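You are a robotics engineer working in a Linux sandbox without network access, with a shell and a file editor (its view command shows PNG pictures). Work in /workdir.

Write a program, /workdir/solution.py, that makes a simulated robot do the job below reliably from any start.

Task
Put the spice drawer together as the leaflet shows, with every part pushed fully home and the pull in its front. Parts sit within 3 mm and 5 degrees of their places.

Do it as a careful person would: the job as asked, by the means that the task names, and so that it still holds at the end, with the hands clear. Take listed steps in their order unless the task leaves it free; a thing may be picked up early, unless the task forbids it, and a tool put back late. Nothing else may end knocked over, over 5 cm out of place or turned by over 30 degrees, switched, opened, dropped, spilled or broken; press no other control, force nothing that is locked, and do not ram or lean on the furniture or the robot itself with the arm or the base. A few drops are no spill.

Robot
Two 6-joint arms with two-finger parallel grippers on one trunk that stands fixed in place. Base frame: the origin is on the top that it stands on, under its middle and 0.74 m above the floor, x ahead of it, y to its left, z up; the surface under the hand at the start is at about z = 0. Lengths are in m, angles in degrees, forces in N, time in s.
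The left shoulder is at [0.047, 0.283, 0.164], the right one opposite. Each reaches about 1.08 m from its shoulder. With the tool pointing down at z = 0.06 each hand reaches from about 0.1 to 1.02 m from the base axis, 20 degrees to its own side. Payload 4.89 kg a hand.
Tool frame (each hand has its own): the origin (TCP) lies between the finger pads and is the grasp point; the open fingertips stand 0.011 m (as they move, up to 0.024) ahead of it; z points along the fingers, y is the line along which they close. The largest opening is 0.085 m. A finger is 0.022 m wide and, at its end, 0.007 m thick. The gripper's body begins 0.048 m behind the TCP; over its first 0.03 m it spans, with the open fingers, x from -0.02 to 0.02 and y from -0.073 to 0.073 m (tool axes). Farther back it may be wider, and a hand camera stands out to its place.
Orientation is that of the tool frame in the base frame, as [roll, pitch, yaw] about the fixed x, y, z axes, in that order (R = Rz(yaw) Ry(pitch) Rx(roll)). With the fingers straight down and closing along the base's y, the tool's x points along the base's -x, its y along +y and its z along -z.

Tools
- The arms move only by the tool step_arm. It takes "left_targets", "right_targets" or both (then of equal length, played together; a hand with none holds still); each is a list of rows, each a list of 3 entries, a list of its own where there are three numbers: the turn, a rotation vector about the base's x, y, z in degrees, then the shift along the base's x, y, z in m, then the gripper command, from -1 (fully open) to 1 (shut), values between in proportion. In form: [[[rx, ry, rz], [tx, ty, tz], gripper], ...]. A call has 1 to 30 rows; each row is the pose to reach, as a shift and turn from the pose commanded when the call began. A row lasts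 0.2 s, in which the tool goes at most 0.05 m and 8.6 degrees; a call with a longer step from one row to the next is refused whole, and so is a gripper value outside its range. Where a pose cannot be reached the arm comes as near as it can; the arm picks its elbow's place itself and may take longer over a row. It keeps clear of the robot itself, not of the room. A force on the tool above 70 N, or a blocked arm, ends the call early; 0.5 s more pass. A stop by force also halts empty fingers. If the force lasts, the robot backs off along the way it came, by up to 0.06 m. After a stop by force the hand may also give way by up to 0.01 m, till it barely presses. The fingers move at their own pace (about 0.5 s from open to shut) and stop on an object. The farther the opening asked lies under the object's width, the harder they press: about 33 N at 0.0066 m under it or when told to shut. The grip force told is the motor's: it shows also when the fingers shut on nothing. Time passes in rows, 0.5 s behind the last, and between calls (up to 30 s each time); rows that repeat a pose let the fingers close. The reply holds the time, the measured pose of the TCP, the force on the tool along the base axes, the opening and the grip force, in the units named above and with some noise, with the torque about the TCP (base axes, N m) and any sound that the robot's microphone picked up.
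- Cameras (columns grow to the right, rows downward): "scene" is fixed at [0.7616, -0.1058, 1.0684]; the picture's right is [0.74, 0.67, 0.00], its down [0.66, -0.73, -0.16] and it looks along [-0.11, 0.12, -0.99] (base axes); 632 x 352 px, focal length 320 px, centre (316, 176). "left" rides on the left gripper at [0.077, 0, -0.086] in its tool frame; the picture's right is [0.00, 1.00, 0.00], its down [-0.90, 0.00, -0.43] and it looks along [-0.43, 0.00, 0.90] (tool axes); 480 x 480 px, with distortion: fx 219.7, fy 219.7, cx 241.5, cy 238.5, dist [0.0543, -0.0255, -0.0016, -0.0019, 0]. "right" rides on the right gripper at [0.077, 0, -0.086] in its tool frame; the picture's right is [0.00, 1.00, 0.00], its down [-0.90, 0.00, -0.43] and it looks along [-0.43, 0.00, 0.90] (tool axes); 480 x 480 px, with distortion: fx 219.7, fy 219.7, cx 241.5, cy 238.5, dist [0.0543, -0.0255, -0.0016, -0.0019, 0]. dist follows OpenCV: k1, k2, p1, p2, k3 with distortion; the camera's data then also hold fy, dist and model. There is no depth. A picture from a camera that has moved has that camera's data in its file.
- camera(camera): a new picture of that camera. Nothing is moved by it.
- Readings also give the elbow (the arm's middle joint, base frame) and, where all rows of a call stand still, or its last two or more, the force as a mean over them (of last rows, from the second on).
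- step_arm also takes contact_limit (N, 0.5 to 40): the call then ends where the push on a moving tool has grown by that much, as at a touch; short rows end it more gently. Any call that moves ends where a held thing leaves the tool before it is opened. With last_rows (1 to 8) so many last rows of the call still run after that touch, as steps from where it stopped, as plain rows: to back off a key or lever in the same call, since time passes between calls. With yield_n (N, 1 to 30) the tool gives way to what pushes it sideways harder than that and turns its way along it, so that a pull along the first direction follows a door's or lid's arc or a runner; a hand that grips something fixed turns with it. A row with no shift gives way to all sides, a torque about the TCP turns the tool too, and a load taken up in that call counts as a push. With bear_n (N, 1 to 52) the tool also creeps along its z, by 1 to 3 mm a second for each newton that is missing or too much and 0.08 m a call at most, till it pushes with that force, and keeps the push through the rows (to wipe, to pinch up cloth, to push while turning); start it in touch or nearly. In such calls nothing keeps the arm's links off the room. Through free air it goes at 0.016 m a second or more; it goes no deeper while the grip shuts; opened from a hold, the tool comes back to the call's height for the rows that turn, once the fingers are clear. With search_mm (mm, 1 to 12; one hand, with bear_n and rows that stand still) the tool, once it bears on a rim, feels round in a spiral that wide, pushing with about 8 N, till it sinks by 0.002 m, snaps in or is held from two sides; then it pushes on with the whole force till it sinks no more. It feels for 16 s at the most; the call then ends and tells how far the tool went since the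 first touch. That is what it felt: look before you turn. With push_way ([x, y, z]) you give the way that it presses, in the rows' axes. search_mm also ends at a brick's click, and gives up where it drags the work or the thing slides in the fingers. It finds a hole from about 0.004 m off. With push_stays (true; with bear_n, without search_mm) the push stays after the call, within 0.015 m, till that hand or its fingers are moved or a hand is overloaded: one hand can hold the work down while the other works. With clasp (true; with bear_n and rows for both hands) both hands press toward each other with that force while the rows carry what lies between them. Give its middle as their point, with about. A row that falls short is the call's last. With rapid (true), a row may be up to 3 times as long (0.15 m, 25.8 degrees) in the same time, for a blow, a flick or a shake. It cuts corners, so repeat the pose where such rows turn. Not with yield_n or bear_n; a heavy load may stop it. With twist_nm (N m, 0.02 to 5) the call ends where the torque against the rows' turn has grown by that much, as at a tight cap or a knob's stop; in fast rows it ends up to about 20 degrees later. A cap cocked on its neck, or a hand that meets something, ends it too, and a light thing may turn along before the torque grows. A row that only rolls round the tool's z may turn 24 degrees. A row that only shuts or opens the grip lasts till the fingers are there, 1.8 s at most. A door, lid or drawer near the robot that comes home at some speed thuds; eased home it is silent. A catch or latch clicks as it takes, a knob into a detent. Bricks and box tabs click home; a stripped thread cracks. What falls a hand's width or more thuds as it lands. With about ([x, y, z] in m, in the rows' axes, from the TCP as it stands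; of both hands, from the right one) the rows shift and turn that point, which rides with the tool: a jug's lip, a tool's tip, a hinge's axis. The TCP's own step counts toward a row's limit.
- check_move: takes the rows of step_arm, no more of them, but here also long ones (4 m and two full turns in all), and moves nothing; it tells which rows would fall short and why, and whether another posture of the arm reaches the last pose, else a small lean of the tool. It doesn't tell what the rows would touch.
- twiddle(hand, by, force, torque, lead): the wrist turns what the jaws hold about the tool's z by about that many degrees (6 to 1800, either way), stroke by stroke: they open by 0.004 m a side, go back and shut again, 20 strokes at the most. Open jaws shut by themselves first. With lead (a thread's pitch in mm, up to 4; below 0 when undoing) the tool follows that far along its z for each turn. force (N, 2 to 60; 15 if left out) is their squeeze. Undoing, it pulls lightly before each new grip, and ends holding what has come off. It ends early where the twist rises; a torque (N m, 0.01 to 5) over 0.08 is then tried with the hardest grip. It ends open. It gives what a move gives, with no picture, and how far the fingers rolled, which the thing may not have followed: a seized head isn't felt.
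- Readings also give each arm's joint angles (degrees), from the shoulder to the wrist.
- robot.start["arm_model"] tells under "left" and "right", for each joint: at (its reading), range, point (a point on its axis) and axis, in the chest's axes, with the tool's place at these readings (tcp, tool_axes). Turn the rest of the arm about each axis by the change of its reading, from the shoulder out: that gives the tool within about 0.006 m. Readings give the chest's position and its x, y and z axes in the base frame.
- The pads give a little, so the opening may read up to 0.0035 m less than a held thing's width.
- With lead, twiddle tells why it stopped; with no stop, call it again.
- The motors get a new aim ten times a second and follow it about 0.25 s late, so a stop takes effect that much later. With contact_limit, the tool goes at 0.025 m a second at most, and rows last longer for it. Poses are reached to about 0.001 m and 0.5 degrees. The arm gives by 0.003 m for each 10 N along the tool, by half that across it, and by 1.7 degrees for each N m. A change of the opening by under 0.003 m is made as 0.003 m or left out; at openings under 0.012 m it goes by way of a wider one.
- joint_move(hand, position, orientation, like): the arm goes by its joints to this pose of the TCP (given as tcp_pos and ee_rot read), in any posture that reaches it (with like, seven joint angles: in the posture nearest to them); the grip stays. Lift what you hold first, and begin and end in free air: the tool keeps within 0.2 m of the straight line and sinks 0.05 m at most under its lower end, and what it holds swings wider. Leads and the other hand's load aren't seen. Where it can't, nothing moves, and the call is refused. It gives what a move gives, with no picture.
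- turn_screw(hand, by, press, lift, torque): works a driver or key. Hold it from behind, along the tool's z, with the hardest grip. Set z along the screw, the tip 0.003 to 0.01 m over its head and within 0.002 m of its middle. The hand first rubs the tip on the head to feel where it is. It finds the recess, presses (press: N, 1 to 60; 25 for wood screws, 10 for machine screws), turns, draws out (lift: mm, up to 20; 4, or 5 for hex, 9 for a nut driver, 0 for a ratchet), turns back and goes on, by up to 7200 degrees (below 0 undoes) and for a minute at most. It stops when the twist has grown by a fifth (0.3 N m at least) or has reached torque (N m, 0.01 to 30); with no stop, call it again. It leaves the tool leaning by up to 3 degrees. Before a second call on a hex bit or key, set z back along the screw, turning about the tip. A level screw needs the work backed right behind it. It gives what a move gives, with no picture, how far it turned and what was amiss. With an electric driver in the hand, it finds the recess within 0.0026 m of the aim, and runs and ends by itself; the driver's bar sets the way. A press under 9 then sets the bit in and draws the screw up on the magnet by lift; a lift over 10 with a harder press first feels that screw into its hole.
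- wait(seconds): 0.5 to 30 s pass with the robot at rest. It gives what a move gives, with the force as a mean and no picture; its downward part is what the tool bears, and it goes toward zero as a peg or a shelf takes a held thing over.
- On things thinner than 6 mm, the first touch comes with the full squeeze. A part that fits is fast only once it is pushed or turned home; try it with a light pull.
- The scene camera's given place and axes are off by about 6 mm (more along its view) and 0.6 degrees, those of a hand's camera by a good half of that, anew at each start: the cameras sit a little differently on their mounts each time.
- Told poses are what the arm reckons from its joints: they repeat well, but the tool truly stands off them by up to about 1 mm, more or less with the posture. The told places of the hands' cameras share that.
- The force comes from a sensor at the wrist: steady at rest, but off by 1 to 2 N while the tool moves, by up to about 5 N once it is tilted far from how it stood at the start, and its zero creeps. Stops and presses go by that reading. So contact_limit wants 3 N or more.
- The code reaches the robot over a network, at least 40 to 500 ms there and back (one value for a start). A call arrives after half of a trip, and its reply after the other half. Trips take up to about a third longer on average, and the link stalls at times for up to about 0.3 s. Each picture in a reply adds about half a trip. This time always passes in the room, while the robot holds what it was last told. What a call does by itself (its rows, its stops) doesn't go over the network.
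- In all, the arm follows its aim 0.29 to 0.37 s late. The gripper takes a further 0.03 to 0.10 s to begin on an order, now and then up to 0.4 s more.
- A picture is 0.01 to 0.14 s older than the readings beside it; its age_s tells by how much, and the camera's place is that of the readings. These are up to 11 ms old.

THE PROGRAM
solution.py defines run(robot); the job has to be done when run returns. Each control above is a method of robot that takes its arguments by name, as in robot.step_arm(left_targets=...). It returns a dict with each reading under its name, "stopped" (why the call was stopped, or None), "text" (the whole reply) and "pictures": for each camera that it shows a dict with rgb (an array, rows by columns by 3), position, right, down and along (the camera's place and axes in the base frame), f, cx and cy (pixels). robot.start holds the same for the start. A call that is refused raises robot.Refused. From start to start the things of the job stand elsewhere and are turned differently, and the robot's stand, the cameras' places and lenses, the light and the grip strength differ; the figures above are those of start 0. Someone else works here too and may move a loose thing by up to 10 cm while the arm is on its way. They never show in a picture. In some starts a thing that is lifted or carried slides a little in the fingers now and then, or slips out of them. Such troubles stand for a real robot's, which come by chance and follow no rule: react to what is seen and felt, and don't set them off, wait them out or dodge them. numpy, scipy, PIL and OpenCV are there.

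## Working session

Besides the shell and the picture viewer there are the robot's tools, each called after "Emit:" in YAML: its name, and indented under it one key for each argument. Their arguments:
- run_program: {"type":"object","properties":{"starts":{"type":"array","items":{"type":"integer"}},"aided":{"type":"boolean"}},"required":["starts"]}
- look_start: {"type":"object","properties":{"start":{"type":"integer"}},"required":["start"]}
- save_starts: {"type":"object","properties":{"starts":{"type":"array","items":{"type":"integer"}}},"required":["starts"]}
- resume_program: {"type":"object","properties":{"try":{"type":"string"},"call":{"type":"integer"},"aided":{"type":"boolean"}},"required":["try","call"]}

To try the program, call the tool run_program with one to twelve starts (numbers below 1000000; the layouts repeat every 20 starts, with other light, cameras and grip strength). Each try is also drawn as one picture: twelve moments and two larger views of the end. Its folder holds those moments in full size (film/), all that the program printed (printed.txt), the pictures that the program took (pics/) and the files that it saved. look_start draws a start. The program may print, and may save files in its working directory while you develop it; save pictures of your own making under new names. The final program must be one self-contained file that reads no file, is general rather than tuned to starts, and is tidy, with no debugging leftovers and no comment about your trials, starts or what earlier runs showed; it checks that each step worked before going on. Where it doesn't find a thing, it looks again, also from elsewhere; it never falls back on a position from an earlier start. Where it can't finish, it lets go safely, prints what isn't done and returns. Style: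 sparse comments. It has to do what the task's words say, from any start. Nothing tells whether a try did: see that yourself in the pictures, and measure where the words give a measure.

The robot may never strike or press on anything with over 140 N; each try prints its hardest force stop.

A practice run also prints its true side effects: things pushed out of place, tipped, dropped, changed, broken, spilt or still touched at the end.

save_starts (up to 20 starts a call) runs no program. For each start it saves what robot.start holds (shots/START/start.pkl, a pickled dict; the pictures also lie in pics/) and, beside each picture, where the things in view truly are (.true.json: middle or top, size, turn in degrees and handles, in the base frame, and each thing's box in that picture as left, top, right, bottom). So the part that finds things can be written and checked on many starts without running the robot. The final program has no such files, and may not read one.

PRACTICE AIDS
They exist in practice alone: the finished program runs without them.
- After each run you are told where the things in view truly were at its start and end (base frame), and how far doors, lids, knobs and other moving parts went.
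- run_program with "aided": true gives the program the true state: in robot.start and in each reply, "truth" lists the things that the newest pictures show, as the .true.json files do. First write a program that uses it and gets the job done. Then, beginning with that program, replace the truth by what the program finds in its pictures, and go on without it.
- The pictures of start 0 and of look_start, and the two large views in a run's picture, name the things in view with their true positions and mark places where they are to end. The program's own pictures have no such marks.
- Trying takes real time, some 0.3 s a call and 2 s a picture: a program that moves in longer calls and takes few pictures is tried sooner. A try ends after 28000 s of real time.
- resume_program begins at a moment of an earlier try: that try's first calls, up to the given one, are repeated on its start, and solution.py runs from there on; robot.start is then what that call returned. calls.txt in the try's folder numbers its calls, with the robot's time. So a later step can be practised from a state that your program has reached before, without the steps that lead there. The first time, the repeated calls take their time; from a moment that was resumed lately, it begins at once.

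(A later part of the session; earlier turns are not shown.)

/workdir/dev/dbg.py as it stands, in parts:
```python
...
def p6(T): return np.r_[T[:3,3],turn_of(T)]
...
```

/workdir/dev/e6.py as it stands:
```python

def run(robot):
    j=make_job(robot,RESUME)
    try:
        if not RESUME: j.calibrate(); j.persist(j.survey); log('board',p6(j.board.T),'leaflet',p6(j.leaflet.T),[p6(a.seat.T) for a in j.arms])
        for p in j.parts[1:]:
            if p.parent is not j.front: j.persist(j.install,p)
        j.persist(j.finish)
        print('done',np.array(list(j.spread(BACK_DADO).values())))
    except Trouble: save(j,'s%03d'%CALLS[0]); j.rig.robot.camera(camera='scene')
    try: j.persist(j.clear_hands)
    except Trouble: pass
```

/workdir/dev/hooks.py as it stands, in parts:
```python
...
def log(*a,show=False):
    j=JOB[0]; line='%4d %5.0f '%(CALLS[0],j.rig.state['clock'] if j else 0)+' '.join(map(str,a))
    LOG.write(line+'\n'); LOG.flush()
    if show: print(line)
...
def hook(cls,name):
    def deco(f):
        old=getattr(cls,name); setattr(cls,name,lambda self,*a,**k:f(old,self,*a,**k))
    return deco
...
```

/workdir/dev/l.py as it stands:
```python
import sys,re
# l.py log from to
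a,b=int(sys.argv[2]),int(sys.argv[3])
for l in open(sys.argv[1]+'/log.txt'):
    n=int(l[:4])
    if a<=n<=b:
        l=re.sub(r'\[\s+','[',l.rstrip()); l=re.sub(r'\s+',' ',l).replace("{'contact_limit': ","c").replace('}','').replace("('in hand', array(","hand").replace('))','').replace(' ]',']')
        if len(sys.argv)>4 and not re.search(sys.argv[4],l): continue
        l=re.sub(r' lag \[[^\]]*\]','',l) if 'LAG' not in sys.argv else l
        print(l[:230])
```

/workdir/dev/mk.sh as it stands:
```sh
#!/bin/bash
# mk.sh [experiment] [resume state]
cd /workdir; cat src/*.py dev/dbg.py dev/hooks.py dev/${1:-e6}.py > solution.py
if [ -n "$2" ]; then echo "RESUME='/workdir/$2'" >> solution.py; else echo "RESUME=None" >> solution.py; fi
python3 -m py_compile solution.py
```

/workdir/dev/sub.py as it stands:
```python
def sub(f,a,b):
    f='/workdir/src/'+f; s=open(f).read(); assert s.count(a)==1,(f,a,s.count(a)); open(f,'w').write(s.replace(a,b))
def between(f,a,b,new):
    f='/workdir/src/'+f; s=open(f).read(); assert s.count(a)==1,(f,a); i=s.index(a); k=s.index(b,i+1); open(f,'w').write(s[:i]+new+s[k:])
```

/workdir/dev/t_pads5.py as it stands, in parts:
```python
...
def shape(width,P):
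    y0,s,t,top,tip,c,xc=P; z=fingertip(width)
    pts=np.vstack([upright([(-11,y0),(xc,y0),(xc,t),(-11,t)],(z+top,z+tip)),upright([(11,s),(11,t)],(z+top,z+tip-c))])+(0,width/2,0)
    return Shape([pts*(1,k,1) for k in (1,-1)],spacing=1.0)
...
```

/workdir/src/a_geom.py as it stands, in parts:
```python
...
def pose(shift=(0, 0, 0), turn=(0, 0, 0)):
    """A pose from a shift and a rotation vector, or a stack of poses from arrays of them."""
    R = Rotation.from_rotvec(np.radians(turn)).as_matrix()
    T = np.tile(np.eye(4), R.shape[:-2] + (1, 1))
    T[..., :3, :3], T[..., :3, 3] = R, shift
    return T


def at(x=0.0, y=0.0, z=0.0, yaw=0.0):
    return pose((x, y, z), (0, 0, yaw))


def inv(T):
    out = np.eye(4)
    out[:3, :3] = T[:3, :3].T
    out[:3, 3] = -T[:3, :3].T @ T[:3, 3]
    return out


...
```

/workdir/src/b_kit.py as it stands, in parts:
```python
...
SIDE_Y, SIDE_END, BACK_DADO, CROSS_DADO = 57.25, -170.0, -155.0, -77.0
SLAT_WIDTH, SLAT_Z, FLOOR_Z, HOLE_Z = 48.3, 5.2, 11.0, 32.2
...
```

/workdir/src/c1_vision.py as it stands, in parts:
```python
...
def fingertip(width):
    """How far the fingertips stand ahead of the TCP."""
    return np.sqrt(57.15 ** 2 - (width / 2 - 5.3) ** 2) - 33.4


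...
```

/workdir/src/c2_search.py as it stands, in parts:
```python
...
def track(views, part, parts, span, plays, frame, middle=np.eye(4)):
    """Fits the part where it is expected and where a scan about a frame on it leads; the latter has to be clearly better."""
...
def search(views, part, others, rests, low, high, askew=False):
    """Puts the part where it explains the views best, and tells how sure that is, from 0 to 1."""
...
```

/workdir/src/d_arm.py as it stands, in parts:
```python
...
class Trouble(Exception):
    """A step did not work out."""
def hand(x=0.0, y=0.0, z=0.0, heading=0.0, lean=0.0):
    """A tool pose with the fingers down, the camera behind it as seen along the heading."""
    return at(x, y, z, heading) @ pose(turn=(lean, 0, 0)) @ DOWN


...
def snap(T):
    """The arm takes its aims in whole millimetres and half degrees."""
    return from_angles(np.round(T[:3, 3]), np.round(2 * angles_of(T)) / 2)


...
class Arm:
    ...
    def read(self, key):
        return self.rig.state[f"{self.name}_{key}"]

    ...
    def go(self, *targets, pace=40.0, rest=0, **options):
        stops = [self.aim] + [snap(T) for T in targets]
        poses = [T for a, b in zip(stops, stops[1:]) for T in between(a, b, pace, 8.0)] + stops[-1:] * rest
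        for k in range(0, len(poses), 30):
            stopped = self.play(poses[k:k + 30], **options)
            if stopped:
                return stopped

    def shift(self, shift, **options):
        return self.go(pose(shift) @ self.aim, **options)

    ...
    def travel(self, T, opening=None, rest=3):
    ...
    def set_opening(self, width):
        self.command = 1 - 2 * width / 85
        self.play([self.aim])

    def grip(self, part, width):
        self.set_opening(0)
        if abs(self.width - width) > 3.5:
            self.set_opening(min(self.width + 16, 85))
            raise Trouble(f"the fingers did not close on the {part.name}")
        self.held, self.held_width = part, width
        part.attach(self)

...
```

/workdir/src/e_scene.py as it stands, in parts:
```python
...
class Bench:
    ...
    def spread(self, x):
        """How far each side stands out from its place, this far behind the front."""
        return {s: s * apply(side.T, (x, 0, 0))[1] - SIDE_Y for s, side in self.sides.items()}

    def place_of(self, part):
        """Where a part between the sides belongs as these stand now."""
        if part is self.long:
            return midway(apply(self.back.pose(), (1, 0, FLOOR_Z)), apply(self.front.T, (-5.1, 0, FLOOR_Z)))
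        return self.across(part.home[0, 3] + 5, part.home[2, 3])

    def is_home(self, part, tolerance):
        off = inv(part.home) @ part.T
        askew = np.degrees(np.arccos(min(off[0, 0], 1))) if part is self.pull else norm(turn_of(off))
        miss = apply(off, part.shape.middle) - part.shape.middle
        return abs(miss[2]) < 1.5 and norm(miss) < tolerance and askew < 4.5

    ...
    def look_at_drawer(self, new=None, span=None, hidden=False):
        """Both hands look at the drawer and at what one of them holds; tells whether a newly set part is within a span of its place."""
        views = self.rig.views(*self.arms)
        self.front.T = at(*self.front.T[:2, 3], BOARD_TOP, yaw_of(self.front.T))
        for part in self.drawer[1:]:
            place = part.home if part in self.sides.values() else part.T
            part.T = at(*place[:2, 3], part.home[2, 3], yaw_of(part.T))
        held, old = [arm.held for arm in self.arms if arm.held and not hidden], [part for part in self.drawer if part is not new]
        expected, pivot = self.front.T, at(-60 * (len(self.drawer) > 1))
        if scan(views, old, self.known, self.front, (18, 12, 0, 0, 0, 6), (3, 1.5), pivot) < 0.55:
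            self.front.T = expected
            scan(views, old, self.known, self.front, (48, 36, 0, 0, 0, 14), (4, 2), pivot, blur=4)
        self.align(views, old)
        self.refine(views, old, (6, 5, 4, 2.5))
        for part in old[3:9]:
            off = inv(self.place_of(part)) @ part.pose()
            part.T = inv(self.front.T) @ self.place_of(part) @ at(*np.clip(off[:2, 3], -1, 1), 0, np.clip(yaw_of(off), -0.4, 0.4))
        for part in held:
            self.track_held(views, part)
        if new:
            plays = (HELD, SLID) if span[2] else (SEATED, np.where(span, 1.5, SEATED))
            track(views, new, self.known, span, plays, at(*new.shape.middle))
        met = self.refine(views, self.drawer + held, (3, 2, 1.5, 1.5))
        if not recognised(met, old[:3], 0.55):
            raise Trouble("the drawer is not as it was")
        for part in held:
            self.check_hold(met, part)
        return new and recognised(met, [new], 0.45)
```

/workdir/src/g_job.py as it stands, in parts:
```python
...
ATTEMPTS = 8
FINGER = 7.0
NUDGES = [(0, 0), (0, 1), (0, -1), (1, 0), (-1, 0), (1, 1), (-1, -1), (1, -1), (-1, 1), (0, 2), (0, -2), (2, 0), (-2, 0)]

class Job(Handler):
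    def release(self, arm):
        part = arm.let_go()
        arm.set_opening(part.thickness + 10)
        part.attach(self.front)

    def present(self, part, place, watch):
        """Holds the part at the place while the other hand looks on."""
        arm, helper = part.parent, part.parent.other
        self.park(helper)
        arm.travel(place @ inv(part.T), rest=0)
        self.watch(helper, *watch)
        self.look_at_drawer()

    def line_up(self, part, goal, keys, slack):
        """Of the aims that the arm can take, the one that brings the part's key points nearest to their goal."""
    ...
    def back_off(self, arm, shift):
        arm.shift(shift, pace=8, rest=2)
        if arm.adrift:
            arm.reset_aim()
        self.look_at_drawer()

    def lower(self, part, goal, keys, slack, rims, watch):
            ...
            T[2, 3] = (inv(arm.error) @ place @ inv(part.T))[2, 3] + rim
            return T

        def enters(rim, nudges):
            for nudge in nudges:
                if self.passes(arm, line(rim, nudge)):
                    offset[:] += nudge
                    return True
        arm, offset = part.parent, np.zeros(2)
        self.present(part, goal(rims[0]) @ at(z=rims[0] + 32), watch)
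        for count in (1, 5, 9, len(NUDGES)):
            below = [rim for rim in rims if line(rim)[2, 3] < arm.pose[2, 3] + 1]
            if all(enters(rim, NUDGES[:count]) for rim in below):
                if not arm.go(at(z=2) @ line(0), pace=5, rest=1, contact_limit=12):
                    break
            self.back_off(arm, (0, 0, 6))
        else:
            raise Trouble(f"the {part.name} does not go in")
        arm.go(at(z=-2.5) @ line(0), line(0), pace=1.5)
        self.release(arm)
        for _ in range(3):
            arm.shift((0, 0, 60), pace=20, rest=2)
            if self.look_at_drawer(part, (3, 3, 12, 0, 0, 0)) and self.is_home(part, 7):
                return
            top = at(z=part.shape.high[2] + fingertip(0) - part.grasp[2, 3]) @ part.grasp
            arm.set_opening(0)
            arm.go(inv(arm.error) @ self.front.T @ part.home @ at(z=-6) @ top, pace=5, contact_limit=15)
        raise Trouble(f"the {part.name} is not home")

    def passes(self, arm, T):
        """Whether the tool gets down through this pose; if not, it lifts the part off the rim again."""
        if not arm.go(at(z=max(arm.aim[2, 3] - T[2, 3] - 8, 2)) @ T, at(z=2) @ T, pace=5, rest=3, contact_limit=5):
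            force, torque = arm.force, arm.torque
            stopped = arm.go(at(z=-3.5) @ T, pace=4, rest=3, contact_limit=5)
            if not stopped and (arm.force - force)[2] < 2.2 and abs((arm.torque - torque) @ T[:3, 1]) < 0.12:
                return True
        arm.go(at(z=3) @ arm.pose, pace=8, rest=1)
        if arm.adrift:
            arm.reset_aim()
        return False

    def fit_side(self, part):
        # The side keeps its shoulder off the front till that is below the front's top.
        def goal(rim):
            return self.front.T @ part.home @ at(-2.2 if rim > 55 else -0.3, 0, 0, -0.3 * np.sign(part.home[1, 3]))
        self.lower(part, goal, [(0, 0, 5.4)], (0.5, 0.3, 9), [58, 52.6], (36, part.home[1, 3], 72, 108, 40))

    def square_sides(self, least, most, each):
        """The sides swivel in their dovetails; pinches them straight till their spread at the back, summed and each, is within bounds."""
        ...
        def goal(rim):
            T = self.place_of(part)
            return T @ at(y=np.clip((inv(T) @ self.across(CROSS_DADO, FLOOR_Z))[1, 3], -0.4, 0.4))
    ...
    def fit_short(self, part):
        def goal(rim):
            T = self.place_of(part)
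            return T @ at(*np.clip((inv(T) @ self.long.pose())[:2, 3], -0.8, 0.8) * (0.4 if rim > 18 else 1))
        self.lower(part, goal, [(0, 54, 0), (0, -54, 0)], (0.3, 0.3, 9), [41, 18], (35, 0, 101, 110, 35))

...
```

```bash
cd /workdir && python3 dev/l.py runs/045_start84 225 273 | cut -c1-260 | head -120; cat dev/tries.py; python3 dev/tries.py 04 | tail -30
```

```text
 225 541 TRUE short cherry divider [560. 235. 43.] yaw 90.0 tilt 0
 225 542 l 2 at [558.8 256.2 56.] F [0.3 -0.2 -0.2] M [0.02 0.03 0.] w 6.1 part [22.31 289.73 4.26 -0.08 -0.07 -1.6]
 226 542 TRUE short cherry divider [545. -54. 112.] yaw 92.0 tilt 0
 226 545 l 12 at [544.1 -33. 124.9] F [-0.8 -0.1 0.9] M [-0.01 -0.13 0.02] w 6.1 part [-0.59 1.11 72.7 0.12 0.12 -0.1]
 227 550 r 20 at [663.7 -153.2 119.1] F [-1.5 -1.7 -1.1] M [0.31 -0.24 -0.09] w 0.0
 229 550 look 39 front 0.87/463 | right side 0.90/486 | left side 0.95/200 | first slat 0.11/26 | second slat 0.71/1 | third slat 0.92/31 | back 0.92/112 | long divider 0.96/337 | short divider 0.83/202
 229 550 front [75.9 1.34 9.01 0.02 0.03 1.65]
 229 550 right side [-0.13 -0.15 -0.01 0.02 -0.05 -0.61]
 229 550 left side [-0.43 -0.07 -0.01 -0.09 -0.04 0.1]
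 229 550 first slat [0.02 -0.14 -0.02 -0.04 0.02 0.23]
 229 550 second slat [-1.24 -0.18 -0.04 -0.05 0.02 -0.14]
 229 550 third slat [-0.83 -0.01 -0.06 -0.04 0.02 0.05]
 229 550 back [-0.32 -0.19 -0.06 -0.03 0. -0.1]
 229 550 long divider [-0.41 -0.43 0.06 -0.07 0. -0.01]
 229 550 short divider hand[0.79, -0.13, -0.66, 0.15, 0.08, -0.17]
 230 554 r 4 at [663.6 -153.2 119.] F [-1.4 -1.7 -1.4] M [0.33 -0.23 -0.09] w 0.0
 232 554 look 40 front 0.87/452 | right side 0.91/487 | left side 0.94/192 | first slat 0.52/44 | second slat 0.62/6 | third slat 0.86/31 | back 0.91/112 | long divider 0.95/336 | short divider 0.84/202
 232 554 front [75.85 1.44 9. 0.03 0.04 1.65]
 232 554 right side [-0.11 -0.13 -0.01 0.01 -0.06 -0.59]
 232 554 left side [-0.47 -0.04 -0.02 -0.1 -0.02 0.13]
 232 554 first slat [-0.63 -0.14 -0.02 -0.03 0.01 -0.18]
 232 554 second slat [-1.35 -0.29 -0.04 -0.04 0.01 -0.02]
 232 554 third slat [-0.65 -0.01 -0.06 -0.04 0.01 -0.13]
 232 554 back [-0.29 -0.2 -0.08 -0.04 0. -0.1]
 232 554 long divider [-0.43 -0.42 0.06 -0.07 0.03 0.03]
 232 554 short divider hand[1.08, -0.13, -0.85, 0.16, 0.1 , -0.2]
 233 559 r 8 at [553.5 -156.1 119.] F [-2.2 -1.9 -0.9] M [0.31 -0.34 -0.18] w 0.0
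 235 559 look 41 front 0.85/296 | right side 0.96/546 | left side 0.95/266 | first slat 0.83/31 | second slat 0.80/32 | third slat 0.83/31 | back 0.94/177 | long divider 0.93/386 | short divider 0.89/237
 235 559 front [75.77 1.25 9.06 -0.02 0.01 1.63]
 235 559 right side [-0.12 -0.15 -0.03 0.06 -0.03 -0.51]
 235 559 left side [-0.61 -0.08 0.02 0.08 -0.02 0.05]
 235 559 first slat [-0.96 -0.14 -0.01 -0.02 0.02 0.43]
 235 559 second slat [-1.24 -0.32 -0.02 -0.02 0.02 0.34]
 235 559 third slat [-0.54 -0.01 -0.04 -0.01 0.02 -0.05]
 235 559 back [0.08 -0.3 -0.03 -0.02 -0. -0.04]
 235 559 long divider [-0.46 -0.62 0.03 -0.05 -0.03 0.09]
 235 559 short divider hand[0.78, -0. , -1.07, -0.11, 0.17, -0.37]
 236 559 TRUE short cherry divider [544. -56. 80.] yaw 91.0 tilt 1
 236 564 l 10 c5 at [543.3 -34.8 93.9] F [-0.2 -0.1 0.9] M [-0.01 -0.04 0.01] w 6.1 part [0.28 -0.1 42.72 0.6 -0.47 -0.22]
 237 566 l 5 c5 at [543.1 -35. 87.9] F [-0.4 -0.2 0.3] M [0.01 -0.06 0.03] w 6.1 part [0.07 -0.29 36.72 0.6 -0.47 -0.22]
 238 566 TRUE short cherry divider [545. -56. 58.] yaw 91.0 tilt 1
 238 568 l 7 c5 at [544. -34.9 70.8] F [-0.2 -0.3 0.5] M [0.02 -0.02 0.01] w 6.1 part [0.48 -0.58 19.87 -0.1 0.33 -0.32]
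 239 570 l 5 c5 at [544. -34.9 68.9] F [0.2 0.3 0.4] M [-0.07 0. -0.01] w 6.1 part [0.52 -0.58 17.97 -0.1 0.33 -0.22] stopped in row 3 (left hand): the force on the tool changed by as much as was asked; the commanded pose now lies
 240 571 l 2 at [543.8 -34.8 71.9] F [-0.3 -0.6 0.] M [0.06 -0.06 -0.02] w 6.1 part [0.23 -0.85 21.24 -0.8 0.44 -0.33]
 242 574 l 5 c5 at [544.1 -33.7 70.8] F [0.2 -0.4 0.3] M [0.07 0.02 0.] w 6.1 part [0.6 0.51 19.95 -0.3 0.44 -0.22]
 243 576 l 5 c5 at [544.3 -33.6 69.2] F [-0.1 -0.7 1.8] M [0.07 -0.08 0.01] w 6.1 part [0.86 0.6 18.35 -0.3 0.34 -0.22] stopped in row 3 (left hand): the force on the tool changed by as much as was asked; the commanded pose now li
 244 577 l 2 at [544. -33.6 71.6] F [-0.3 -0.5 0.1] M [0.05 -0.07 -0.01] w 6.1 part [0.56 0.61 20.75 -0.3 0.34 -0.22]
 246 580 l 5 c5 at [544.5 -36.2 70.8] F [0. 0.9 0.3] M [-0.05 -0.01 0.03] w 6.1 part [0.94 -1.46 19.58 0.7 0.43 -0.22]
 247 581 l 5 c5 at [544.3 -36.4 69.3] F [-0.3 -0.2 1.] M [0.04 -0.08 0.] w 6.1 part [0.73 -1.65 18.08 0.7 0.43 -0.22] stopped in row 3 (left hand): the force on the tool changed by as much as was asked; the commanded pose now lies
 248 582 l 2 at [544.1 -36.5 72.4] F [-0.1 -0.4 0.] M [0.05 -0.03 0.01] w 6.1 part [0.53 -1.75 21.18 0.7 0.43 -0.22]
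 250 586 l 5 c5 at [543.9 -34.8 71.1] F [-0.1 -0.5 0.4] M [0.05 0.03 -0.01] w 6.1 part [0.91 -0.27 20.03 0.29 -0.57 -0.22]
 251 587 l 5 c5 at [544. -34.8 69.4] F [-0.2 -0.5 0.7] M [0.01 -0.04 -0.02] w 6.1 part [1.01 -0.27 18.33 0.29 -0.57 -0.22] stopped in row 3 (left hand): the force on the tool changed by as much as was asked; the commanded pose now
 252 588 l 2 at [543.9 -35.1 71.8] F [-0.6 -0.3 -0.3] M [0.01 -0.11 -0.02] w 6.1 part [0.91 -0.57 20.73 0.29 -0.57 -0.22]
 254 591 l 5 c5 at [543.2 -34.9 71.2] F [0.3 0. 0.7] M [0. 0. 0.] w 6.1 part [-0.01 -0.51 20.24 -0. -0.17 -0.22]
 255 593 l 5 c5 at [543.3 -35. 69.1] F [0.5 -0.3 0.8] M [0.02 0.02 0.01] w 6.1 part [0.09 -0.61 18.14 -0. -0.17 -0.22] stopped in row 3 (left hand): the force on the tool changed by as much as was asked; the commanded pose now lie
 256 594 l 2 at [543. -35.1 72.2] F [0.2 -0.3 -0.2] M [0.03 0.03 0.02] w 6.1 part [-0.21 -0.7 21.24 -0. -0.17 -0.22]
 258 597 l 5 c5 at [543.9 -34.3 71.] F [-0.4 -0.6 0.5] M [0.05 -0.05 0.] w 6.1 part [0.87 -0.14 20.19 -0.4 -0.46 -0.22]
 259 598 l 5 c5 at [543.6 -34.5 69.2] F [-0.5 -0.2 1.8] M [-0.01 -0.08 0.] w 6.1 part [0.56 -0.33 18.39 -0.4 -0.46 -0.22] stopped in row 3 (left hand): the force on the tool changed by as much as was asked; the commanded pose now 
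 260 600 l 2 at [543.8 -34.2 71.5] F [-0.2 -0.4 0.1] M [0.04 -0.03 0.] w 6.1 part [0.77 -0.04 20.69 -0.4 -0.46 -0.22]
 262 603 l 5 c5 at [542.6 -35.4 70.6] F [1.4 0.1 0.5] M [0.06 -0.03 0.02] w 6.1 part [-0.56 -0.61 19.38 0.7 -0.27 -0.22]
 263 604 l 5 c5 at [542.5 -35.7 69.5] F [0.5 0.4 1.5] M [-0.06 -0.01 0.01] w 6.1 part [-0.67 -0.91 18.28 0.7 -0.27 -0.22] stopped in row 3 (left hand): the force on the tool changed by as much as was asked; the commanded pose now 
 264 606 l 2 at [541.5 -35.9 72.3] F [-0.1 -0.3 -0.5] M [0.01 -0.02 -0.02] w 6.1 part [-1.73 -1.08 21.08 0.7 -0.17 -0.22]
 266 608 l 5 c5 at [544.1 -35.9 70.9] F [-0.1 -0.3 0.3] M [0.01 -0.02 0.01] w 6.1 part [0.92 -1.15 19.68 0.7 -0.27 -0.22]
 267 610 l 5 c5 at [544.1 -35.9 69.5] F [-0.2 0.1 1.4] M [-0.03 -0.06 0.] w 6.1 part [0.92 -1.15 18.28 0.7 -0.27 -0.22] stopped in row 3 (left hand): the force on the tool changed by as much as was asked; the commanded pose now li
 268 611 l 2 at [544.1 -36. 71.3] F [0.2 -0.3 -0.2] M [0.02 0. 0.01] w 6.1 part [0.49 -1.25 20.08 0.7 0.53 -0.22]
 270 614 l 5 c5 at [543.1 -33.8 70.9] F [-0.3 -0.7 0.1] M [0.09 -0.04 0.] w 6.1 part [-0.24 0.44 20.05 -0.3 0.14 -0.22]
 271 616 l 5 c5 at [543.4 -34.3 69.1] F [-0.8 0.3 0.7] M [-0.07 -0.09 -0.02] w 6.1 part [0.04 -0.13 18.29 -0.4 0.14 -0.22] stopped in row 3 (left hand): the force on the tool changed by as much as was asked; the commanded pose now
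 272 617 l 2 at [543.2 -34.3 72.] F [0.4 0. -0.3] M [-0.01 0.05 0.01] w 6.1 part [-0.15 -0.07 21.15 -0.3 0.14 -0.22]
 273 618 TRIAL 0 used 1 A [0.1 2.32 0.1] B-A [0.56 -0.22 0.07] [(0, [-0.5, 0.2]), (-1, [-0.8, 0.4])] spread [1.25 0.22]
import glob,re,sys
for r in sorted(sum((glob.glob('runs/'+p+'*') for p in sys.argv[1:]),[])):
    out=[]; cur=None
    for l in open(r+'/log.txt'):
        if 'INSTALL' in l: cur=[l.split('INSTALL ')[1].split()[0][:2]+l.split()[-1].replace('0',''),[],''] ; out.append(cur)
        elif cur and "'contact_limit': 5}" in l and 'stopped in' in l:
            m=re.search(r'part \[(.*?)\]',l); cur[1].append(round(float(m.group(1).split()[2])) if m else -1)
        elif cur and 'in hand' in l and not cur[2]:
            v=[float(x) for x in re.search(r'array\(\[(.*?)\]',l).group(1).split(',')]; cur[2]=' ' if abs(v[4])<2 else '~%.0f'%v[4]
    print(r[5:],' '.join('%s%s%s'%(n,s.strip(),('%s'%z if len(z)<6 else '[%dx%d]'%(len(z),z[-1])).replace(' ','')) for n,z,s in out if z or s.strip()))
040_start102 lo1~3[]
040_start103 fi1~-3[]
041_start102 sh1[13x17]
042_start106 
042_start112 se2~3[] se3~10[]
043_start105 sh[19,18]
043_start107 sh[18]
043_start108 
043_start109 sh~5[25x18]
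044_start109 sh~9[15x17]
044_start110 le[52] sh[13x17]
045_start109 sh1[8x18]
045_start61 sh[6x18]
045_start84 sh[9x18]
```

```bash
cd /workdir && cat > dev/cross.py <<'EOF'
import glob,re,sys
import numpy as np
def vec(l): return np.array([float(x) for x in re.search(r'\[(.*?)\]',l[l.index('['):]).group(1).replace(',',' ').split()])
for r in sorted(sum((glob.glob('runs/'+p+'*') for p in sys.argv[1:]),[])):
    try: L=open(r+'/log.txt').read().split('\n')
    except: continue
    on=False; cur={}; first=None; fails=0; slid=0
    for l in L:
        if 'INSTALL' in l or 'TRIAL' in l:
            if on and first: break
            on='short' in l; continue
        if not on: continue
        for n in ('right side','left side','long divider','back'):
            if re.match(r'\s*\d+\s+\d+\s+'+n+' ',l): cur[n]=vec(l)
        if 'in hand' in l and not first: slid=[float(x) for x in re.search(r'array\(\[(.*?)\]',l).group(1).split(',')][4]
        if "'contact_limit': 5}" in l:
            if first is None: first=dict(cur)
            m=re.search(r'part \[(.*?)\]',l)
            if 'stopped in' in l and m and 15<float(m.group(1).split()[2])<21: fails+=1
    if first and 'long divider' in first:
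        R,Lf,G=first['right side'],first['left side'],first['long divider']
        sx=(R[0]+Lf[0])/2; ry=R[1]-77*np.radians(R[5]); ly=Lf[1]-77*np.radians(Lf[5])
        print('%-14s dx %5.2f dy %5.2f gap %5.2f longx %5.2f back %5.2f slid %4.1f fails %d'%(r[5:],-G[1]-sx,G[0]-(ry+ly)/2,ry-ly,-G[1],first['back'][0],slid,fails))
EOF
python3 dev/cross.py 02 03 04
```

```text
028_start4     dx  0.01 dy -0.62 gap  0.93 longx -0.58 back -0.48 slid  0.2 fails 6
029_start4     dx -0.07 dy -0.65 gap  0.98 longx -0.67 back -0.43 slid  0.0 fails 0
031_start40    dx -0.26 dy -0.58 gap  0.62 longx -0.59 back -0.24 slid  0.0 fails 2
031_start42    dx -0.16 dy -0.40 gap  1.49 longx  0.02 back  0.20 slid -0.2 fails 2
031_start45    dx -0.14 dy -0.26 gap  0.74 longx -0.45 back -0.40 slid  0.1 fails 0
031_start48    dx -0.16 dy -0.12 gap  0.28 longx -0.18 back  0.36 slid -0.2 fails 0
032_start48    dx  0.34 dy -0.39 gap  0.21 longx  0.49 back  0.30 slid  0.3 fails 0
032_start49    dx  0.64 dy -0.59 gap  0.51 longx  0.63 back -0.08 slid  0.4 fails 0
032_start50    dx  0.02 dy -0.39 gap  0.79 longx -0.05 back -0.11 slid  0.1 fails 0
032_start51    dx -0.16 dy -0.42 gap  0.34 longx -0.60 back -0.05 slid  0.4 fails 0
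032_start52    dx  0.86 dy -0.11 gap  0.04 longx  0.85 back  0.64 slid  2.8 fails 1
032_start53    dx  0.14 dy -0.32 gap  0.26 longx -0.18 back -0.05 slid  0.2 fails 0
032_start54    dx  0.34 dy -0.12 gap  0.55 longx  0.25 back  0.14 slid -0.1 fails 0
032_start59    dx  0.44 dy -0.26 gap  0.18 longx  0.54 back  0.83 slid -0.4 fails 0
033_start61    dx  0.02 dy  0.30 gap  0.45 longx  0.17 back  0.09 slid  0.5 fails 6
033_start64    dx  0.08 dy -0.23 gap  0.42 longx -0.49 back -0.48 slid -0.1 fails 0
033_start66    dx  0.14 dy -0.74 gap  0.51 longx  0.29 back  0.07 slid -0.2 fails 0
033_start70    dx -0.28 dy -0.15 gap  0.31 longx -0.25 back  0.07 slid  0.1 fails 2
033_start72    dx  0.51 dy  0.09 gap  0.27 longx  0.05 back  0.09 slid  0.4 fails 1
033_start74    dx  0.08 dy -0.62 gap  0.42 longx -0.22 back -0.17 slid -0.1 fails 0
034_start61    dx -0.04 dy  0.26 gap  0.44 longx  0.09 back  0.05 slid  0.1 fails 0
035_start79    dx -0.02 dy  0.27 gap  0.42 longx -0.24 back  0.14 slid  3.7 fails 2
035_start81    dx  0.12 dy -0.63 gap  0.86 longx -0.46 back -0.50 slid  4.7 fails 2
035_start84    dx  0.82 dy -0.76 gap  0.73 longx  0.27 back -0.42 slid  0.2 fails 25
038_start104   dx  0.25 dy -0.57 gap  1.18 longx  0.19 back -0.10 slid  0.1 fails 0
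038_start86    dx  0.41 dy -0.64 gap  0.78 longx  0.35 back -0.02 slid -0.0 fails 0
038_start87    dx -0.01 dy -0.38 gap  0.44 longx -0.24 back -0.17 slid  0.1 fails 0
038_start92    dx  0.18 dy -0.32 gap  0.11 longx -0.09 back -0.01 slid  0.2 fails 0
041_start102   dx -0.52 dy -0.14 gap  0.31 longx -0.48 back  0.20 slid  0.3 fails 13
043_start105   dx  0.43 dy -0.57 gap  0.46 longx  0.42 back -0.09 slid  0.5 fails 2
043_start107   dx  0.02 dy  0.21 gap  0.14 longx -0.16 back  0.20 slid  0.1 fails 1
043_start109   dx -0.20 dy -0.13 gap  0.15 longx -0.12 back  0.31 slid  5.3 fails 25
044_start109   dx -0.01 dy -0.32 gap  0.41 longx -0.46 back -0.59 slid  9.1 fails 1
044_start110   dx  0.82 dy -0.64 gap  0.72 longx  0.60 back -0.04 slid -0.0 fails 1
045_start109   dx  0.13 dy  0.67 gap  0.37 longx -0.32 back -0.00 slid  0.3 fails 0
045_start61    dx  0.23 dy -0.00 gap  0.21 longx -0.46 back -0.15 slid -0.1 fails 3
045_start84    dx  0.98 dy -0.65 gap  0.68 longx  0.62 back  0.08 slid  0.2 fails 9
```

```bash
cd /workdir && for r in 045_start84 035_start84 044_start110 041_start102 033_start61 043_start109 032_start49; do echo $r; grep -m1 "board" runs/$r/log.txt | grep -v TRUE | cut -c1-300; grep -E "CHOOSE|in hand" runs/$r/log.txt | sed -e 's/array(//' -e "s/('in hand', //" | grep -E "back|divider" | cut -c1-110 | head -9; done; python3 dev/l.py runs/045_start84 195 222 | cut -c1-200
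```

```text
045_start84
  23    61 board [550.12 -53.82  -0.08   0.04  -0.05   0.03] leaflet [203.06  27.72   0.     0.     0.     2.8 ] [array([-2.54, -1.43, -2.37, -0.05, -0.2 , -0.12]), array([-3.89, -2.67,  6.35,  0.11, -0.03, -0.21])]
 174   432 CHOOSE back left [  0.     0.    40.   127.28 127.28  -0.  ] 10 24 False strain 0
 189   463        back [-0.7 , -0.11,  0.54, -0.06,  0.23,  0.08]))
 197   478 CHOOSE long divider left [  0.     0.    32.   127.28 127.28  -0.  ] 6 24 False strain 0
 208   505        long divider [-0.47, -0.12, -1.24, -0.34,  0.23, -0.17]))
 218   523 CHOOSE short divider left [  0.    22.    32.   127.28 127.28  -0.  ] 6 24 False strain 0
 229   550        short divider [ 0.79, -0.13, -0.66,  0.15,  0.08, -0.17]))
 232   554        short divider [ 1.08, -0.13, -0.85,  0.16,  0.1 , -0.2 ]))
 235   559        short divider [ 0.78, -0.  , -1.07, -0.11,  0.17, -0.37]))
035_start84
  23    61 board [549.99 -53.3   -0.12   0.06  -0.09  -0.01] leaflet [203.04  28.04   0.     0.     0.     2.6 ] [array([-0.76,  3.37, -1.12, -0.19,  0.09, -0.06]), array([-1.39, -0.64,  8.05, -0.05, -0.02, -0.21])]
 159   383 CHOOSE back left [  0.     0.    40.   127.28 127.28  -0.  ] 10 False strain 0
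 174   412        back [ 0.45,  0.91, -0.31,  0.1 , -0.04, -0.16]))
 182   427 CHOOSE long divider left [  0.    -0.    32.   127.28 127.28  -0.  ] 6 False strain 0
 193   453        long divider [ 0.99,  1.02, -0.48, -0.47,  0.12,  0.01]))
 203   472 CHOOSE short divider left [ -0.    22.    32.   127.28 127.28  -0.  ] 6 False strain 0
 214   497        short divider [ 2.36,  0.72, -0.51,  0.22,  0.18, -0.07]))
 221   508        short divider [1.4 , 0.8 , 0.81, 0.08, 2.83, 0.01]))
 247   547        short divider [ 1.7 ,  0.81,  0.97, -0.12,  2.62,  0.1 ]))
 286   604        short divider [ 1.83,  0.86,  1.07, -0.18,  2.55,  0.17]))
044_start110
  23    64 board [551.68  45.15  -0.06   0.03  -0.08   0.04] leaflet [229.32 117.31   0.     0.     0.     7.76] [array([-3.1 , -2.84, -5.53,  0.1 , -0.01, -0.47]), array([ 5.  , -0.42, -5.21, -0.14, -0.04, -0.14])]
 166   423 CHOOSE back left [  0.     0.    40.   127.28 127.28  -0.  ] 10 24 False strain 0
 178   452        back [-0.17,  0.23, -0.1 , -0.08,  0.12, -0.2 ]))
 186   469 CHOOSE long divider left [  0.     0.    32.   127.28 127.28  -0.  ] 6 24 False strain 0
 198   501        long divider [ 0.78,  0.02, -1.09, -0.48, -0.18, -0.11]))
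 208   521 CHOOSE short divider left [  0.    22.    32.   127.28 127.28  -0.  ] 6 24 False strain 0
 219   553        short divider [ 0.44,  0.16, -1.64, -0.09, -0.01, -0.08]))
 233   578        short divider [ 0.33,  0.12, -1.43, -0.12,  0.09,  0.07]))
 246   604        short divider [ 0.32,  0.09, -1.36, -0.1 ,  0.1 ,  0.05]))
 259   630        short divider [ 0.34,  0.1 , -1.39, -0.12,  0.06,  0.13]))
041_start102
 611  1642 CHOOSE short divider left [-20.55  41.6   17.85 -69.28  69.28 -69.28] 35.7 24 True strain 0
 624  1669        short divider [ 0.49, -0.4 , -0.39, -0.14, -0.13, -0.31]))
 633  1691        short divider [-0.05,  0.16, -0.14,  0.1 ,  0.26, -0.37]))
 642  1705        short divider [ 0.19, -0.  ,  0.  , -0.03,  0.1 , -0.11]))
 665  1735        short divider [ 0.41,  0.02,  0.08, -0.03, -0.01, -0.08]))
033_start61
  23    55 board [550.76  44.05  -0.07   0.01   0.01   0.04] leaflet [189.7   44.91   0.     0.     0.     0.2 ] [array([ 3.23, -0.86,  0.44, -0.1 ,  0.5 , -0.32]), array([ 1.5 , -1.29,  2.05,  0.48,  0.13,  0.02])]
 183   352 CHOOSE back left [  0.    -0.    40.   127.28 127.28  -0.  ] 10 False strain 0
 198   377        back [ 0.75, -0.08, -0.41, -0.12, -0.26, -0.02]))
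 206   390 CHOOSE long divider left [  0.     0.    32.   127.28 127.28  -0.  ] 6 False strain 2
 217   416        long divider [-0.77,  0.09, -1.22, -0.34,  0.04, -0.36]))
 222   423        long divider [-0.74, -0.04, -1.19, -0.3 ,  0.06, -0.23]))
 232   438 CHOOSE short divider left [  0.    22.    32.   127.28 127.28  -0.  ] 6 False strain 6
 243   463        short divider [-0.9 , -0.1 , -0.51, -0.05,  0.46,  0.08]))
 251   475        short divider [-0.77, -0.08, -0.62,  0.  ,  0.53, -0.03]))
 257   481        short divider [-0.7 , -0.08, -0.7 ,  0.01,  0.58, -0.02]))
043_start109
  23    56 board [549.67  44.37   0.19  -0.01   0.05   0.01] leaflet [212.28  73.68   0.     0.     0.   -10.16] [array([-1.  ,  0.99,  3.98,  0.04, -0.25, -0.05]), array([ 0.77,  2.91, -1.14,  0.11, -0.04, -0.  ])]
 226   544 CHOOSE back left [  0.     0.    40.   127.28 127.28  -0.  ] 10 24 False strain 0
 238   568        back [-0.08, -0.13,  0.18,  0.16, -0.12,  0.1 ]))
 246   581 CHOOSE long divider left [  0.     0.    32.   127.28 127.28  -0.  ] 6 24 False strain 0
 258   609        long divider [ 0.49,  0.31, -0.57, -0.17, -0.24, -0.07]))
 268   625 CHOOSE short divider left [  0.    22.    32.   127.28 127.28  -0.  ] 6 24 False strain 0
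 279   652        short divider [-0.71, -0.16,  0.2 ,  0.06,  5.35,  0.21]))
 288   665        short divider [-0.39, -0.08,  0.58, -0.13,  5.35,  0.31]))
 311   692        short divider [-0.25, -0.07,  0.82, -0.14,  5.45,  0.35]))
 350   738        short divider [-0.17, -0.03,  0.87, -0.27,  5.6 ,  0.37]))
032_start49
  23    59 board [550.87  45.54  -0.14   0.     0.02   0.2 ] leaflet [215.91  72.87   0.     0.     0.   -10.44] [array([-1.91,  3.72,  1.22, -0.08,  0.26, -0.21]), array([-0.02,  4.19, -3.94, -0.13,  0.33,  0.16])]
 171   374        back [-0.09,  0.67,  0.41,  0.25, -0.08, -0.07]))
 190   416        long divider [ 0.77,  0.73, -0.8 , -0.3 ,  0.  , -0.25]))
 211   461        short divider [ 0.56,  0.62, -0.27,  0.06,  0.42, -0.29]))
 195 478 l 5 at [465.9 -57.3 110.1] F [0.1 -0.5 -0.3] M [0.04 0. -0.01] w 19.9
 197 478 look 34 front 0.91/361 | right side 0.90/566 | left side 0.93/433 | first slat 0.00/0 | second slat 0.70/101 | third slat 0.71/71 | back 0.98/189
 197 478 front [75.51 0.98 9.09 0.03 0.01 1.53]
 197 478 right side [0.19 -0.09 0.07 0.13 0.01 -0.58]
 197 478 left side [-0.08 0.24 0.03 0. -0.05 0.04]
 197 478 first slat [0.28 -0.14 -0. -0.04 0.02 -0.09]
 197 478 second slat [-0.84 0.36 -0.01 -0.03 0.02 -0.12]
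 197 478 third slat [-0.81 -0.01 -0.05 -0.05 0.02 0.36]
 197 478 back [0.18 0.63 -0.03 0.16 0.03 -0.16]
 197 478 SAVED s197
 197 478 INSTALL long divider 0
 197 478 CHOOSE long divider left [0. 0. 32. 127.28 127.28 -0.] 6 24 False strain 0
 198 484 r 16 at [329.5 -240.2 639.7] F [-0.9 0.2 -0.6] M [0.01 -0.12 -0.05] w 0.0
 199 488 l 14 at [500. 246.9 96.] F [-0.5 -0.4 0.1] M [0.01 -0.08 0.03] w 30.0
 200 488 look 35 long divider 0.98/185
 200 488 long divider [-51.61 299.13 8.9 -0.01 0.03 -0.05]
 201 490 l 1 at [499.3 244.9 85.7] F [-0.1 -0.2 0.9] M [0.03 -0.03 0.01] w 30.0
 202 493 l 10 c6 at [498.9 244.8 40.6] F [-0.2 -0.7 0.] M [0.09 -0.04 0.01] w 30.0
 203 494 l 1 at [498.9 244.8 40.8] F [-0.1 -0.7 1.3] M [0.09 -0.04 0.02] w 6.1
 204 494 TRUE long cherry divider [500. 245. 43.] yaw 90.0 tilt 0
 204 496 l 2 at [498.9 244.9 56.8] F [0. 0.5 0.1] M [-0.09 -0.03 -0.02] w 6.1 part [301.53 37.08 4.66 -0.01 0.04 -91.58]
 205 496 TRUE long cherry divider [544. -55. 117.] yaw -179.0 tilt 0
 205 500 l 16 at [543.2 -54.9 131.] F [-0.1 -0.8 0.8] M [0.08 -0.03 0.02] w 6.1 part [1.08 0.47 78.78 -0.09 -0.24 -0.29]
 206 505 r 20 at [622.8 -133.3 123.9] F [-2.1 -2.4 -1.4] M [0.4 -0.33 -0.2] w 0.0
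 208 505 look 36 front 0.85/262 | right side 0.83/487 | left side 0.90/512 | first slat 0.00/0 | second slat 0.67/65 | third slat 0.38/23 | back 0.93/116 | long divider 0.86/235
 208 505 front [75.93 0.78 9.03 -0.01 0.07 1.56]
 208 505 right side [0.1 0.07 -0.01 -0.05 -0.04 -0.5]
 208 505 left side [0. 0.14 -0.03 -0.06 -0.11 0.03]
 208 505 first slat [0.2 -0.14 -0.02 -0.01 -0.01 0.03]
 208 505 second slat [-1.21 0.22 -0.05 -0.03 -0.01 0.34]
 208 505 third slat [-1.07 -0.02 -0.07 -0.01 -0.01 0.27]
 208 505 back [0.28 0.17 -0.07 0.04 0.01 -0.19]
 208 505 long divider hand[-0.47, -0.12, -1.24, -0.34, 0.23, -0.17]
 209 505 TRUE long cherry divider [545. -55. 86.] yaw -178.0 tilt 1
 209 510 l 10 c5 at [544. -55. 99.8] F [-0.2 -0.3 0.3] M [0.03 -0.06 0.01] w 6.1 part [0.31 -0.19 48.67 0.41 0.59 0.18]
 210 512 l 5 c5 at [543.9 -55.2 94.9] F [0.2 -0.1 0.9] M [-0.02 0.03 0.] w 6.1 part [0.11 -0.08 43.77 0.41 0.59 0.18]
 211 514 l 5 c5 at [544. -55.1 93.6] F [0.2 -0.4 0.6] M [0.03 0.01 0.02] w 6.1 part [0.21 -0.18 42.47 0.41 0.59 0.18]
 212 514 TRUE long cherry divider [545. -55. 74.] yaw -178.0 tilt 1
 212 516 l 5 c5 at [544.2 -55.3 87.8] F [0. 0. 0.4] M [-0.03 -0.02 0.02] w 6.1 part [0. -0.37 36.67 0.41 0.59 0.18]
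 213 516 TRUE long cherry divider [544. -55. 39.] yaw -178.0 tilt 1
 213 518 l 8 c12 at [543.9 -55. 52.8] F [-0.1 0.3 0.9] M [0. -0.01 0.01] w 6.1 part [0.29 -0.03 1.67 0.41 0.59 0.18]
 214 520 l 5 at [544.5 -55.4 51.9] F [-1.1 0.6 3.6] M [0.05 -0.2 0.07] w 6.1 part [-0.13 -0.84 0.78 0.01 0.59 0.28]
 215 521 l 1 at [544.3 -55.4 50.8] F [-0.3 -0.1 0.9] M [0. -0.06 0.03] w 16.0
 216 523 l 5 at [544.2 -54.9 111.3] F [-0.5 -0.2 0.1] M [0.01 -0.08 0.] w 16.0
 218 523 look 37 front 0.82/349 | right side 0.75/494 | left side 0.89/493 | first slat 0.00/6 | second slat 0.79/54 | third slat 0.80/42 | back 0.86/142 | long divider 0.92/387
 218 523 front [76.33 1.21 9.03 -0.01 0.05 1.7]
 218 523 right side [-0.35 0.08 -0.05 -0.05 -0.06 -0.54]
 218 523 left side [-0.62 0.04 -0.05 -0.07 -0.1 -0.01]
 218 523 first slat [0.14 -0.14 -0.04 -0.01 0.01 0.16]
 218 523 second slat [-1.36 0.12 -0.08 -0.01 0.01 -0.2]
 218 523 third slat [-1.11 -0.02 -0.11 -0.02 0.01 0.34]
 218 523 back [-0.12 0.47 -0.11 0.08 0.03 -0.12]
 218 523 long divider [-0.17 -0.49 -0. -0.04 -0.19 0.09]
 218 523 SAVED s218
 218 523 INSTALL short divider 0
 218 523 CHOOSE short divider left [0. 22. 32. 127.28 127.28 -0.] 6 24 False strain 0
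 219 530 r 17 at [329.7 -240.3 640.] F [-1. 0. -0.3] M [0.01 -0.14 -0.05] w 0.0
 220 534 l 18 at [559.8 258.1 95.9] F [-0.5 -0.5 0.9] M [0.05 -0.09 0.02] w 30.0
 221 534 look 38 short divider 0.93/155
 221 534 short divider [8.48 288.87 8.81 -0.09 -0.02 0.1]
 222 536 l 1 at [559.3 257.3 85.2] F [-0.3 -0.3 0.3] M [0.04 -0.04 0.05] w 30.0
```

```bash
cd /workdir && cp -r src bak/src_045 && cat dev/sub.py && python3 - <<'EOF'
exec(open('dev/sub.py').read())
between('g_job.py','''        arm, offset = part.parent, np.zeros(2)
''','''    def passes(self''','''        arm, offset = part.parent, np.zeros(2)
        self.present(part, goal(rims[0]) @ at(z=rims[0] + 32), watch)
        for count in (1, 5, 9, len(NUDGES)):
            below = [rim for rim in rims if line(rim)[2, 3] < arm.pose[2, 3] + 1]
            if all(enters(rim, NUDGES[:count]) for rim in below):
                if part is self.short and not enters(CROSSING, NUDGES[:3]):
                    return self.seat(part)
                if not arm.go(at(z=2) @ line(0), pace=5, rest=1, contact_limit=12):
                    arm.go(at(z=-2.5) @ line(0), at(z=float(part is self.long)) @ line(0), pace=1.5, rest=1)
                    return self.seat(part)
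            self.back_off(arm, (0, 0, 6))
        raise Trouble(f"the {part.name} does not go in")

    def seat(self, part):
        """Lets go of a part that has been lowered, and helps it on till it is seen to be home."""
        arm = part.parent
        self.release(arm)
        for _ in range(5):
            arm.shift((0, 0, 60), pace=20, rest=2)
            if self.look_at_drawer(part, (3, 3, 12, 0, 0, 0)) and self.is_home(part, 7):
                return
            if part is self.short and part.T[2, 3] > FLOOR_Z + CROSSING - 3:
                self.jiggle(arm)
            else:
                top = at(z=part.shape.high[2] + fingertip(0) - part.grasp[2, 3]) @ part.grasp
                T = inv(arm.error) @ self.front.T @ part.home @ top
                arm.travel(at(z=25) @ T, 0, rest=0)
                arm.go(at(z=-6) @ T, pace=5, contact_limit=15)
        raise Trouble(f"the {part.name} is not home")

    def jiggle(self, arm):
        """Moves the long divider about in its dados, so that the short one, which rests on it, drops into its notch."""
        T = snap(inv(arm.error) @ self.long.pose() @ hand(0, -42, 32, -90))
        arm.travel(at(z=50) @ T, 24, rest=0)
        if not arm.go(T, pace=5, contact_limit=6):
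            arm.set_opening(0)
            strokes = [(0, 1), (0, -1), (0, 1), (0, 0), (2, 0), (-2, 0), (2, 0), (0, 0)]
            arm.go(*(pose(self.front.T[:3, :2] @ stroke) @ T for stroke in strokes for _ in range(2)), pace=1.5)
            arm.set_opening(16)

''')
sub('g_job.py','(0.3, 0.3, 9), [41, 18], (35','(0.3, 0.3, 9), [41], (35')
sub('g_job.py','(0.4 if rim > 18 else 1)','(0.4 if rim > CROSSING else 1)')
sub('g_job.py','FINGER = 7.0\n','FINGER, CROSSING = 7.0, 18.0\n')
sub('e_scene.py','track(views, new, self.known, span, plays, at(*new.shape.middle))','track(views, new, self.known, span, plays, at(*new.shape.middle), at(z=0.75 * span[2]))')
EOF
cat > dev/e14.py <<'EOF'
EOF
cat dev/e6.py > dev/e14.py; cat >> dev/e14.py <<'EOF'

class Done(Exception): pass
@hook(Job,'jiggle')
def _(old,j,arm):
    log('JIGGLE',p6(inv(j.short.home)@j.short.T),show=True); old(j,arm)
@hook(Job,'fit_short')
def _(old,j,part):
    arm=part.parent; rng=np.random.default_rng(CALLS[0]); keys,slack=np.array([(0, 54, 0), (0, -54, 0)]), np.array((0.3,0.3,9))
    def line(rim,nudge=(0,0)):
        place = pose(j.front.T[:3, :2] @ nudge) @ j.place_of(part)
        T = j.line_up(part, place, keys, slack)
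        T[2, 3] = (inv(arm.error) @ place @ inv(part.T))[2, 3] + rim
        return T
    for trial in range(6):
        if trial:
            G=part.pose()@part.grasp
            arm.travel(at(z=50)@G,24); j.look_at_drawer(); G=inv(arm.error)@part.pose()@part.grasp
            arm.go(G,pace=5,contact_limit=6); arm.grip(part,6); arm.shift((0,0,28),pace=5,rest=2); j.look_at_drawer()
        else:
            j.present(part, j.place_of(part) @ at(z=73), (35, 0, 101, 110, 35))
            for n in NUDGES:
                if j.passes(arm,line(41,0.7*np.array(n))): break
        dy=(inv(j.place_of(part))@j.long.pose())[:2,3]
        for k in range(6):
            n=np.array([(-1.5*np.sign(dy[0]),0),(0,-1.0*np.sign(dy[1])),(-1.5*np.sign(dy[0]),-1.0*np.sign(dy[1]))][(trial+k)%3])*(1 if k<3 else -1)
            if not j.passes(arm,line(18,n)): break
            arm.go(at(z=10)@arm.aim,pace=5)
        else: log('never caught',show=True)
        j.seat(part)
        log('TRIAL',trial,'long',dy,'nudge',n,'spread',np.array(list(j.spread(BACK_DADO).values())),p6(inv(part.home)@part.T),show=True)
    raise Done
_run=run
def run(robot):
    try: _run(robot)
    except Done: pass
EOF
dev/mk.sh e14; cat dev/l.py | head -20
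```

```text
def sub(f,a,b):
    f='/workdir/src/'+f; s=open(f).read(); assert s.count(a)==1,(f,a,s.count(a)); open(f,'w').write(s.replace(a,b))
def between(f,a,b,new):
    f='/workdir/src/'+f; s=open(f).read(); assert s.count(a)==1,(f,a); i=s.index(a); k=s.index(b,i+1); open(f,'w').write(s[:i]+new+s[k:])
import sys,re
# l.py log from to
a,b=int(sys.argv[2]),int(sys.argv[3])
for l in open(sys.argv[1]+'/log.txt'):
    n=int(l[:4])
    if a<=n<=b:
        l=re.sub(r'\[\s+','[',l.rstrip()); l=re.sub(r'\s+',' ',l).replace("{'contact_limit': ","c").replace('}','').replace("('in hand', array(","hand").replace('))','').replace(' ]',']')
        if len(sys.argv)>4 and not re.search(sys.argv[4],l): continue
        l=re.sub(r' lag \[[^\]]*\]','',l) if 'LAG' not in sys.argv else l
        print(l[:230])
```

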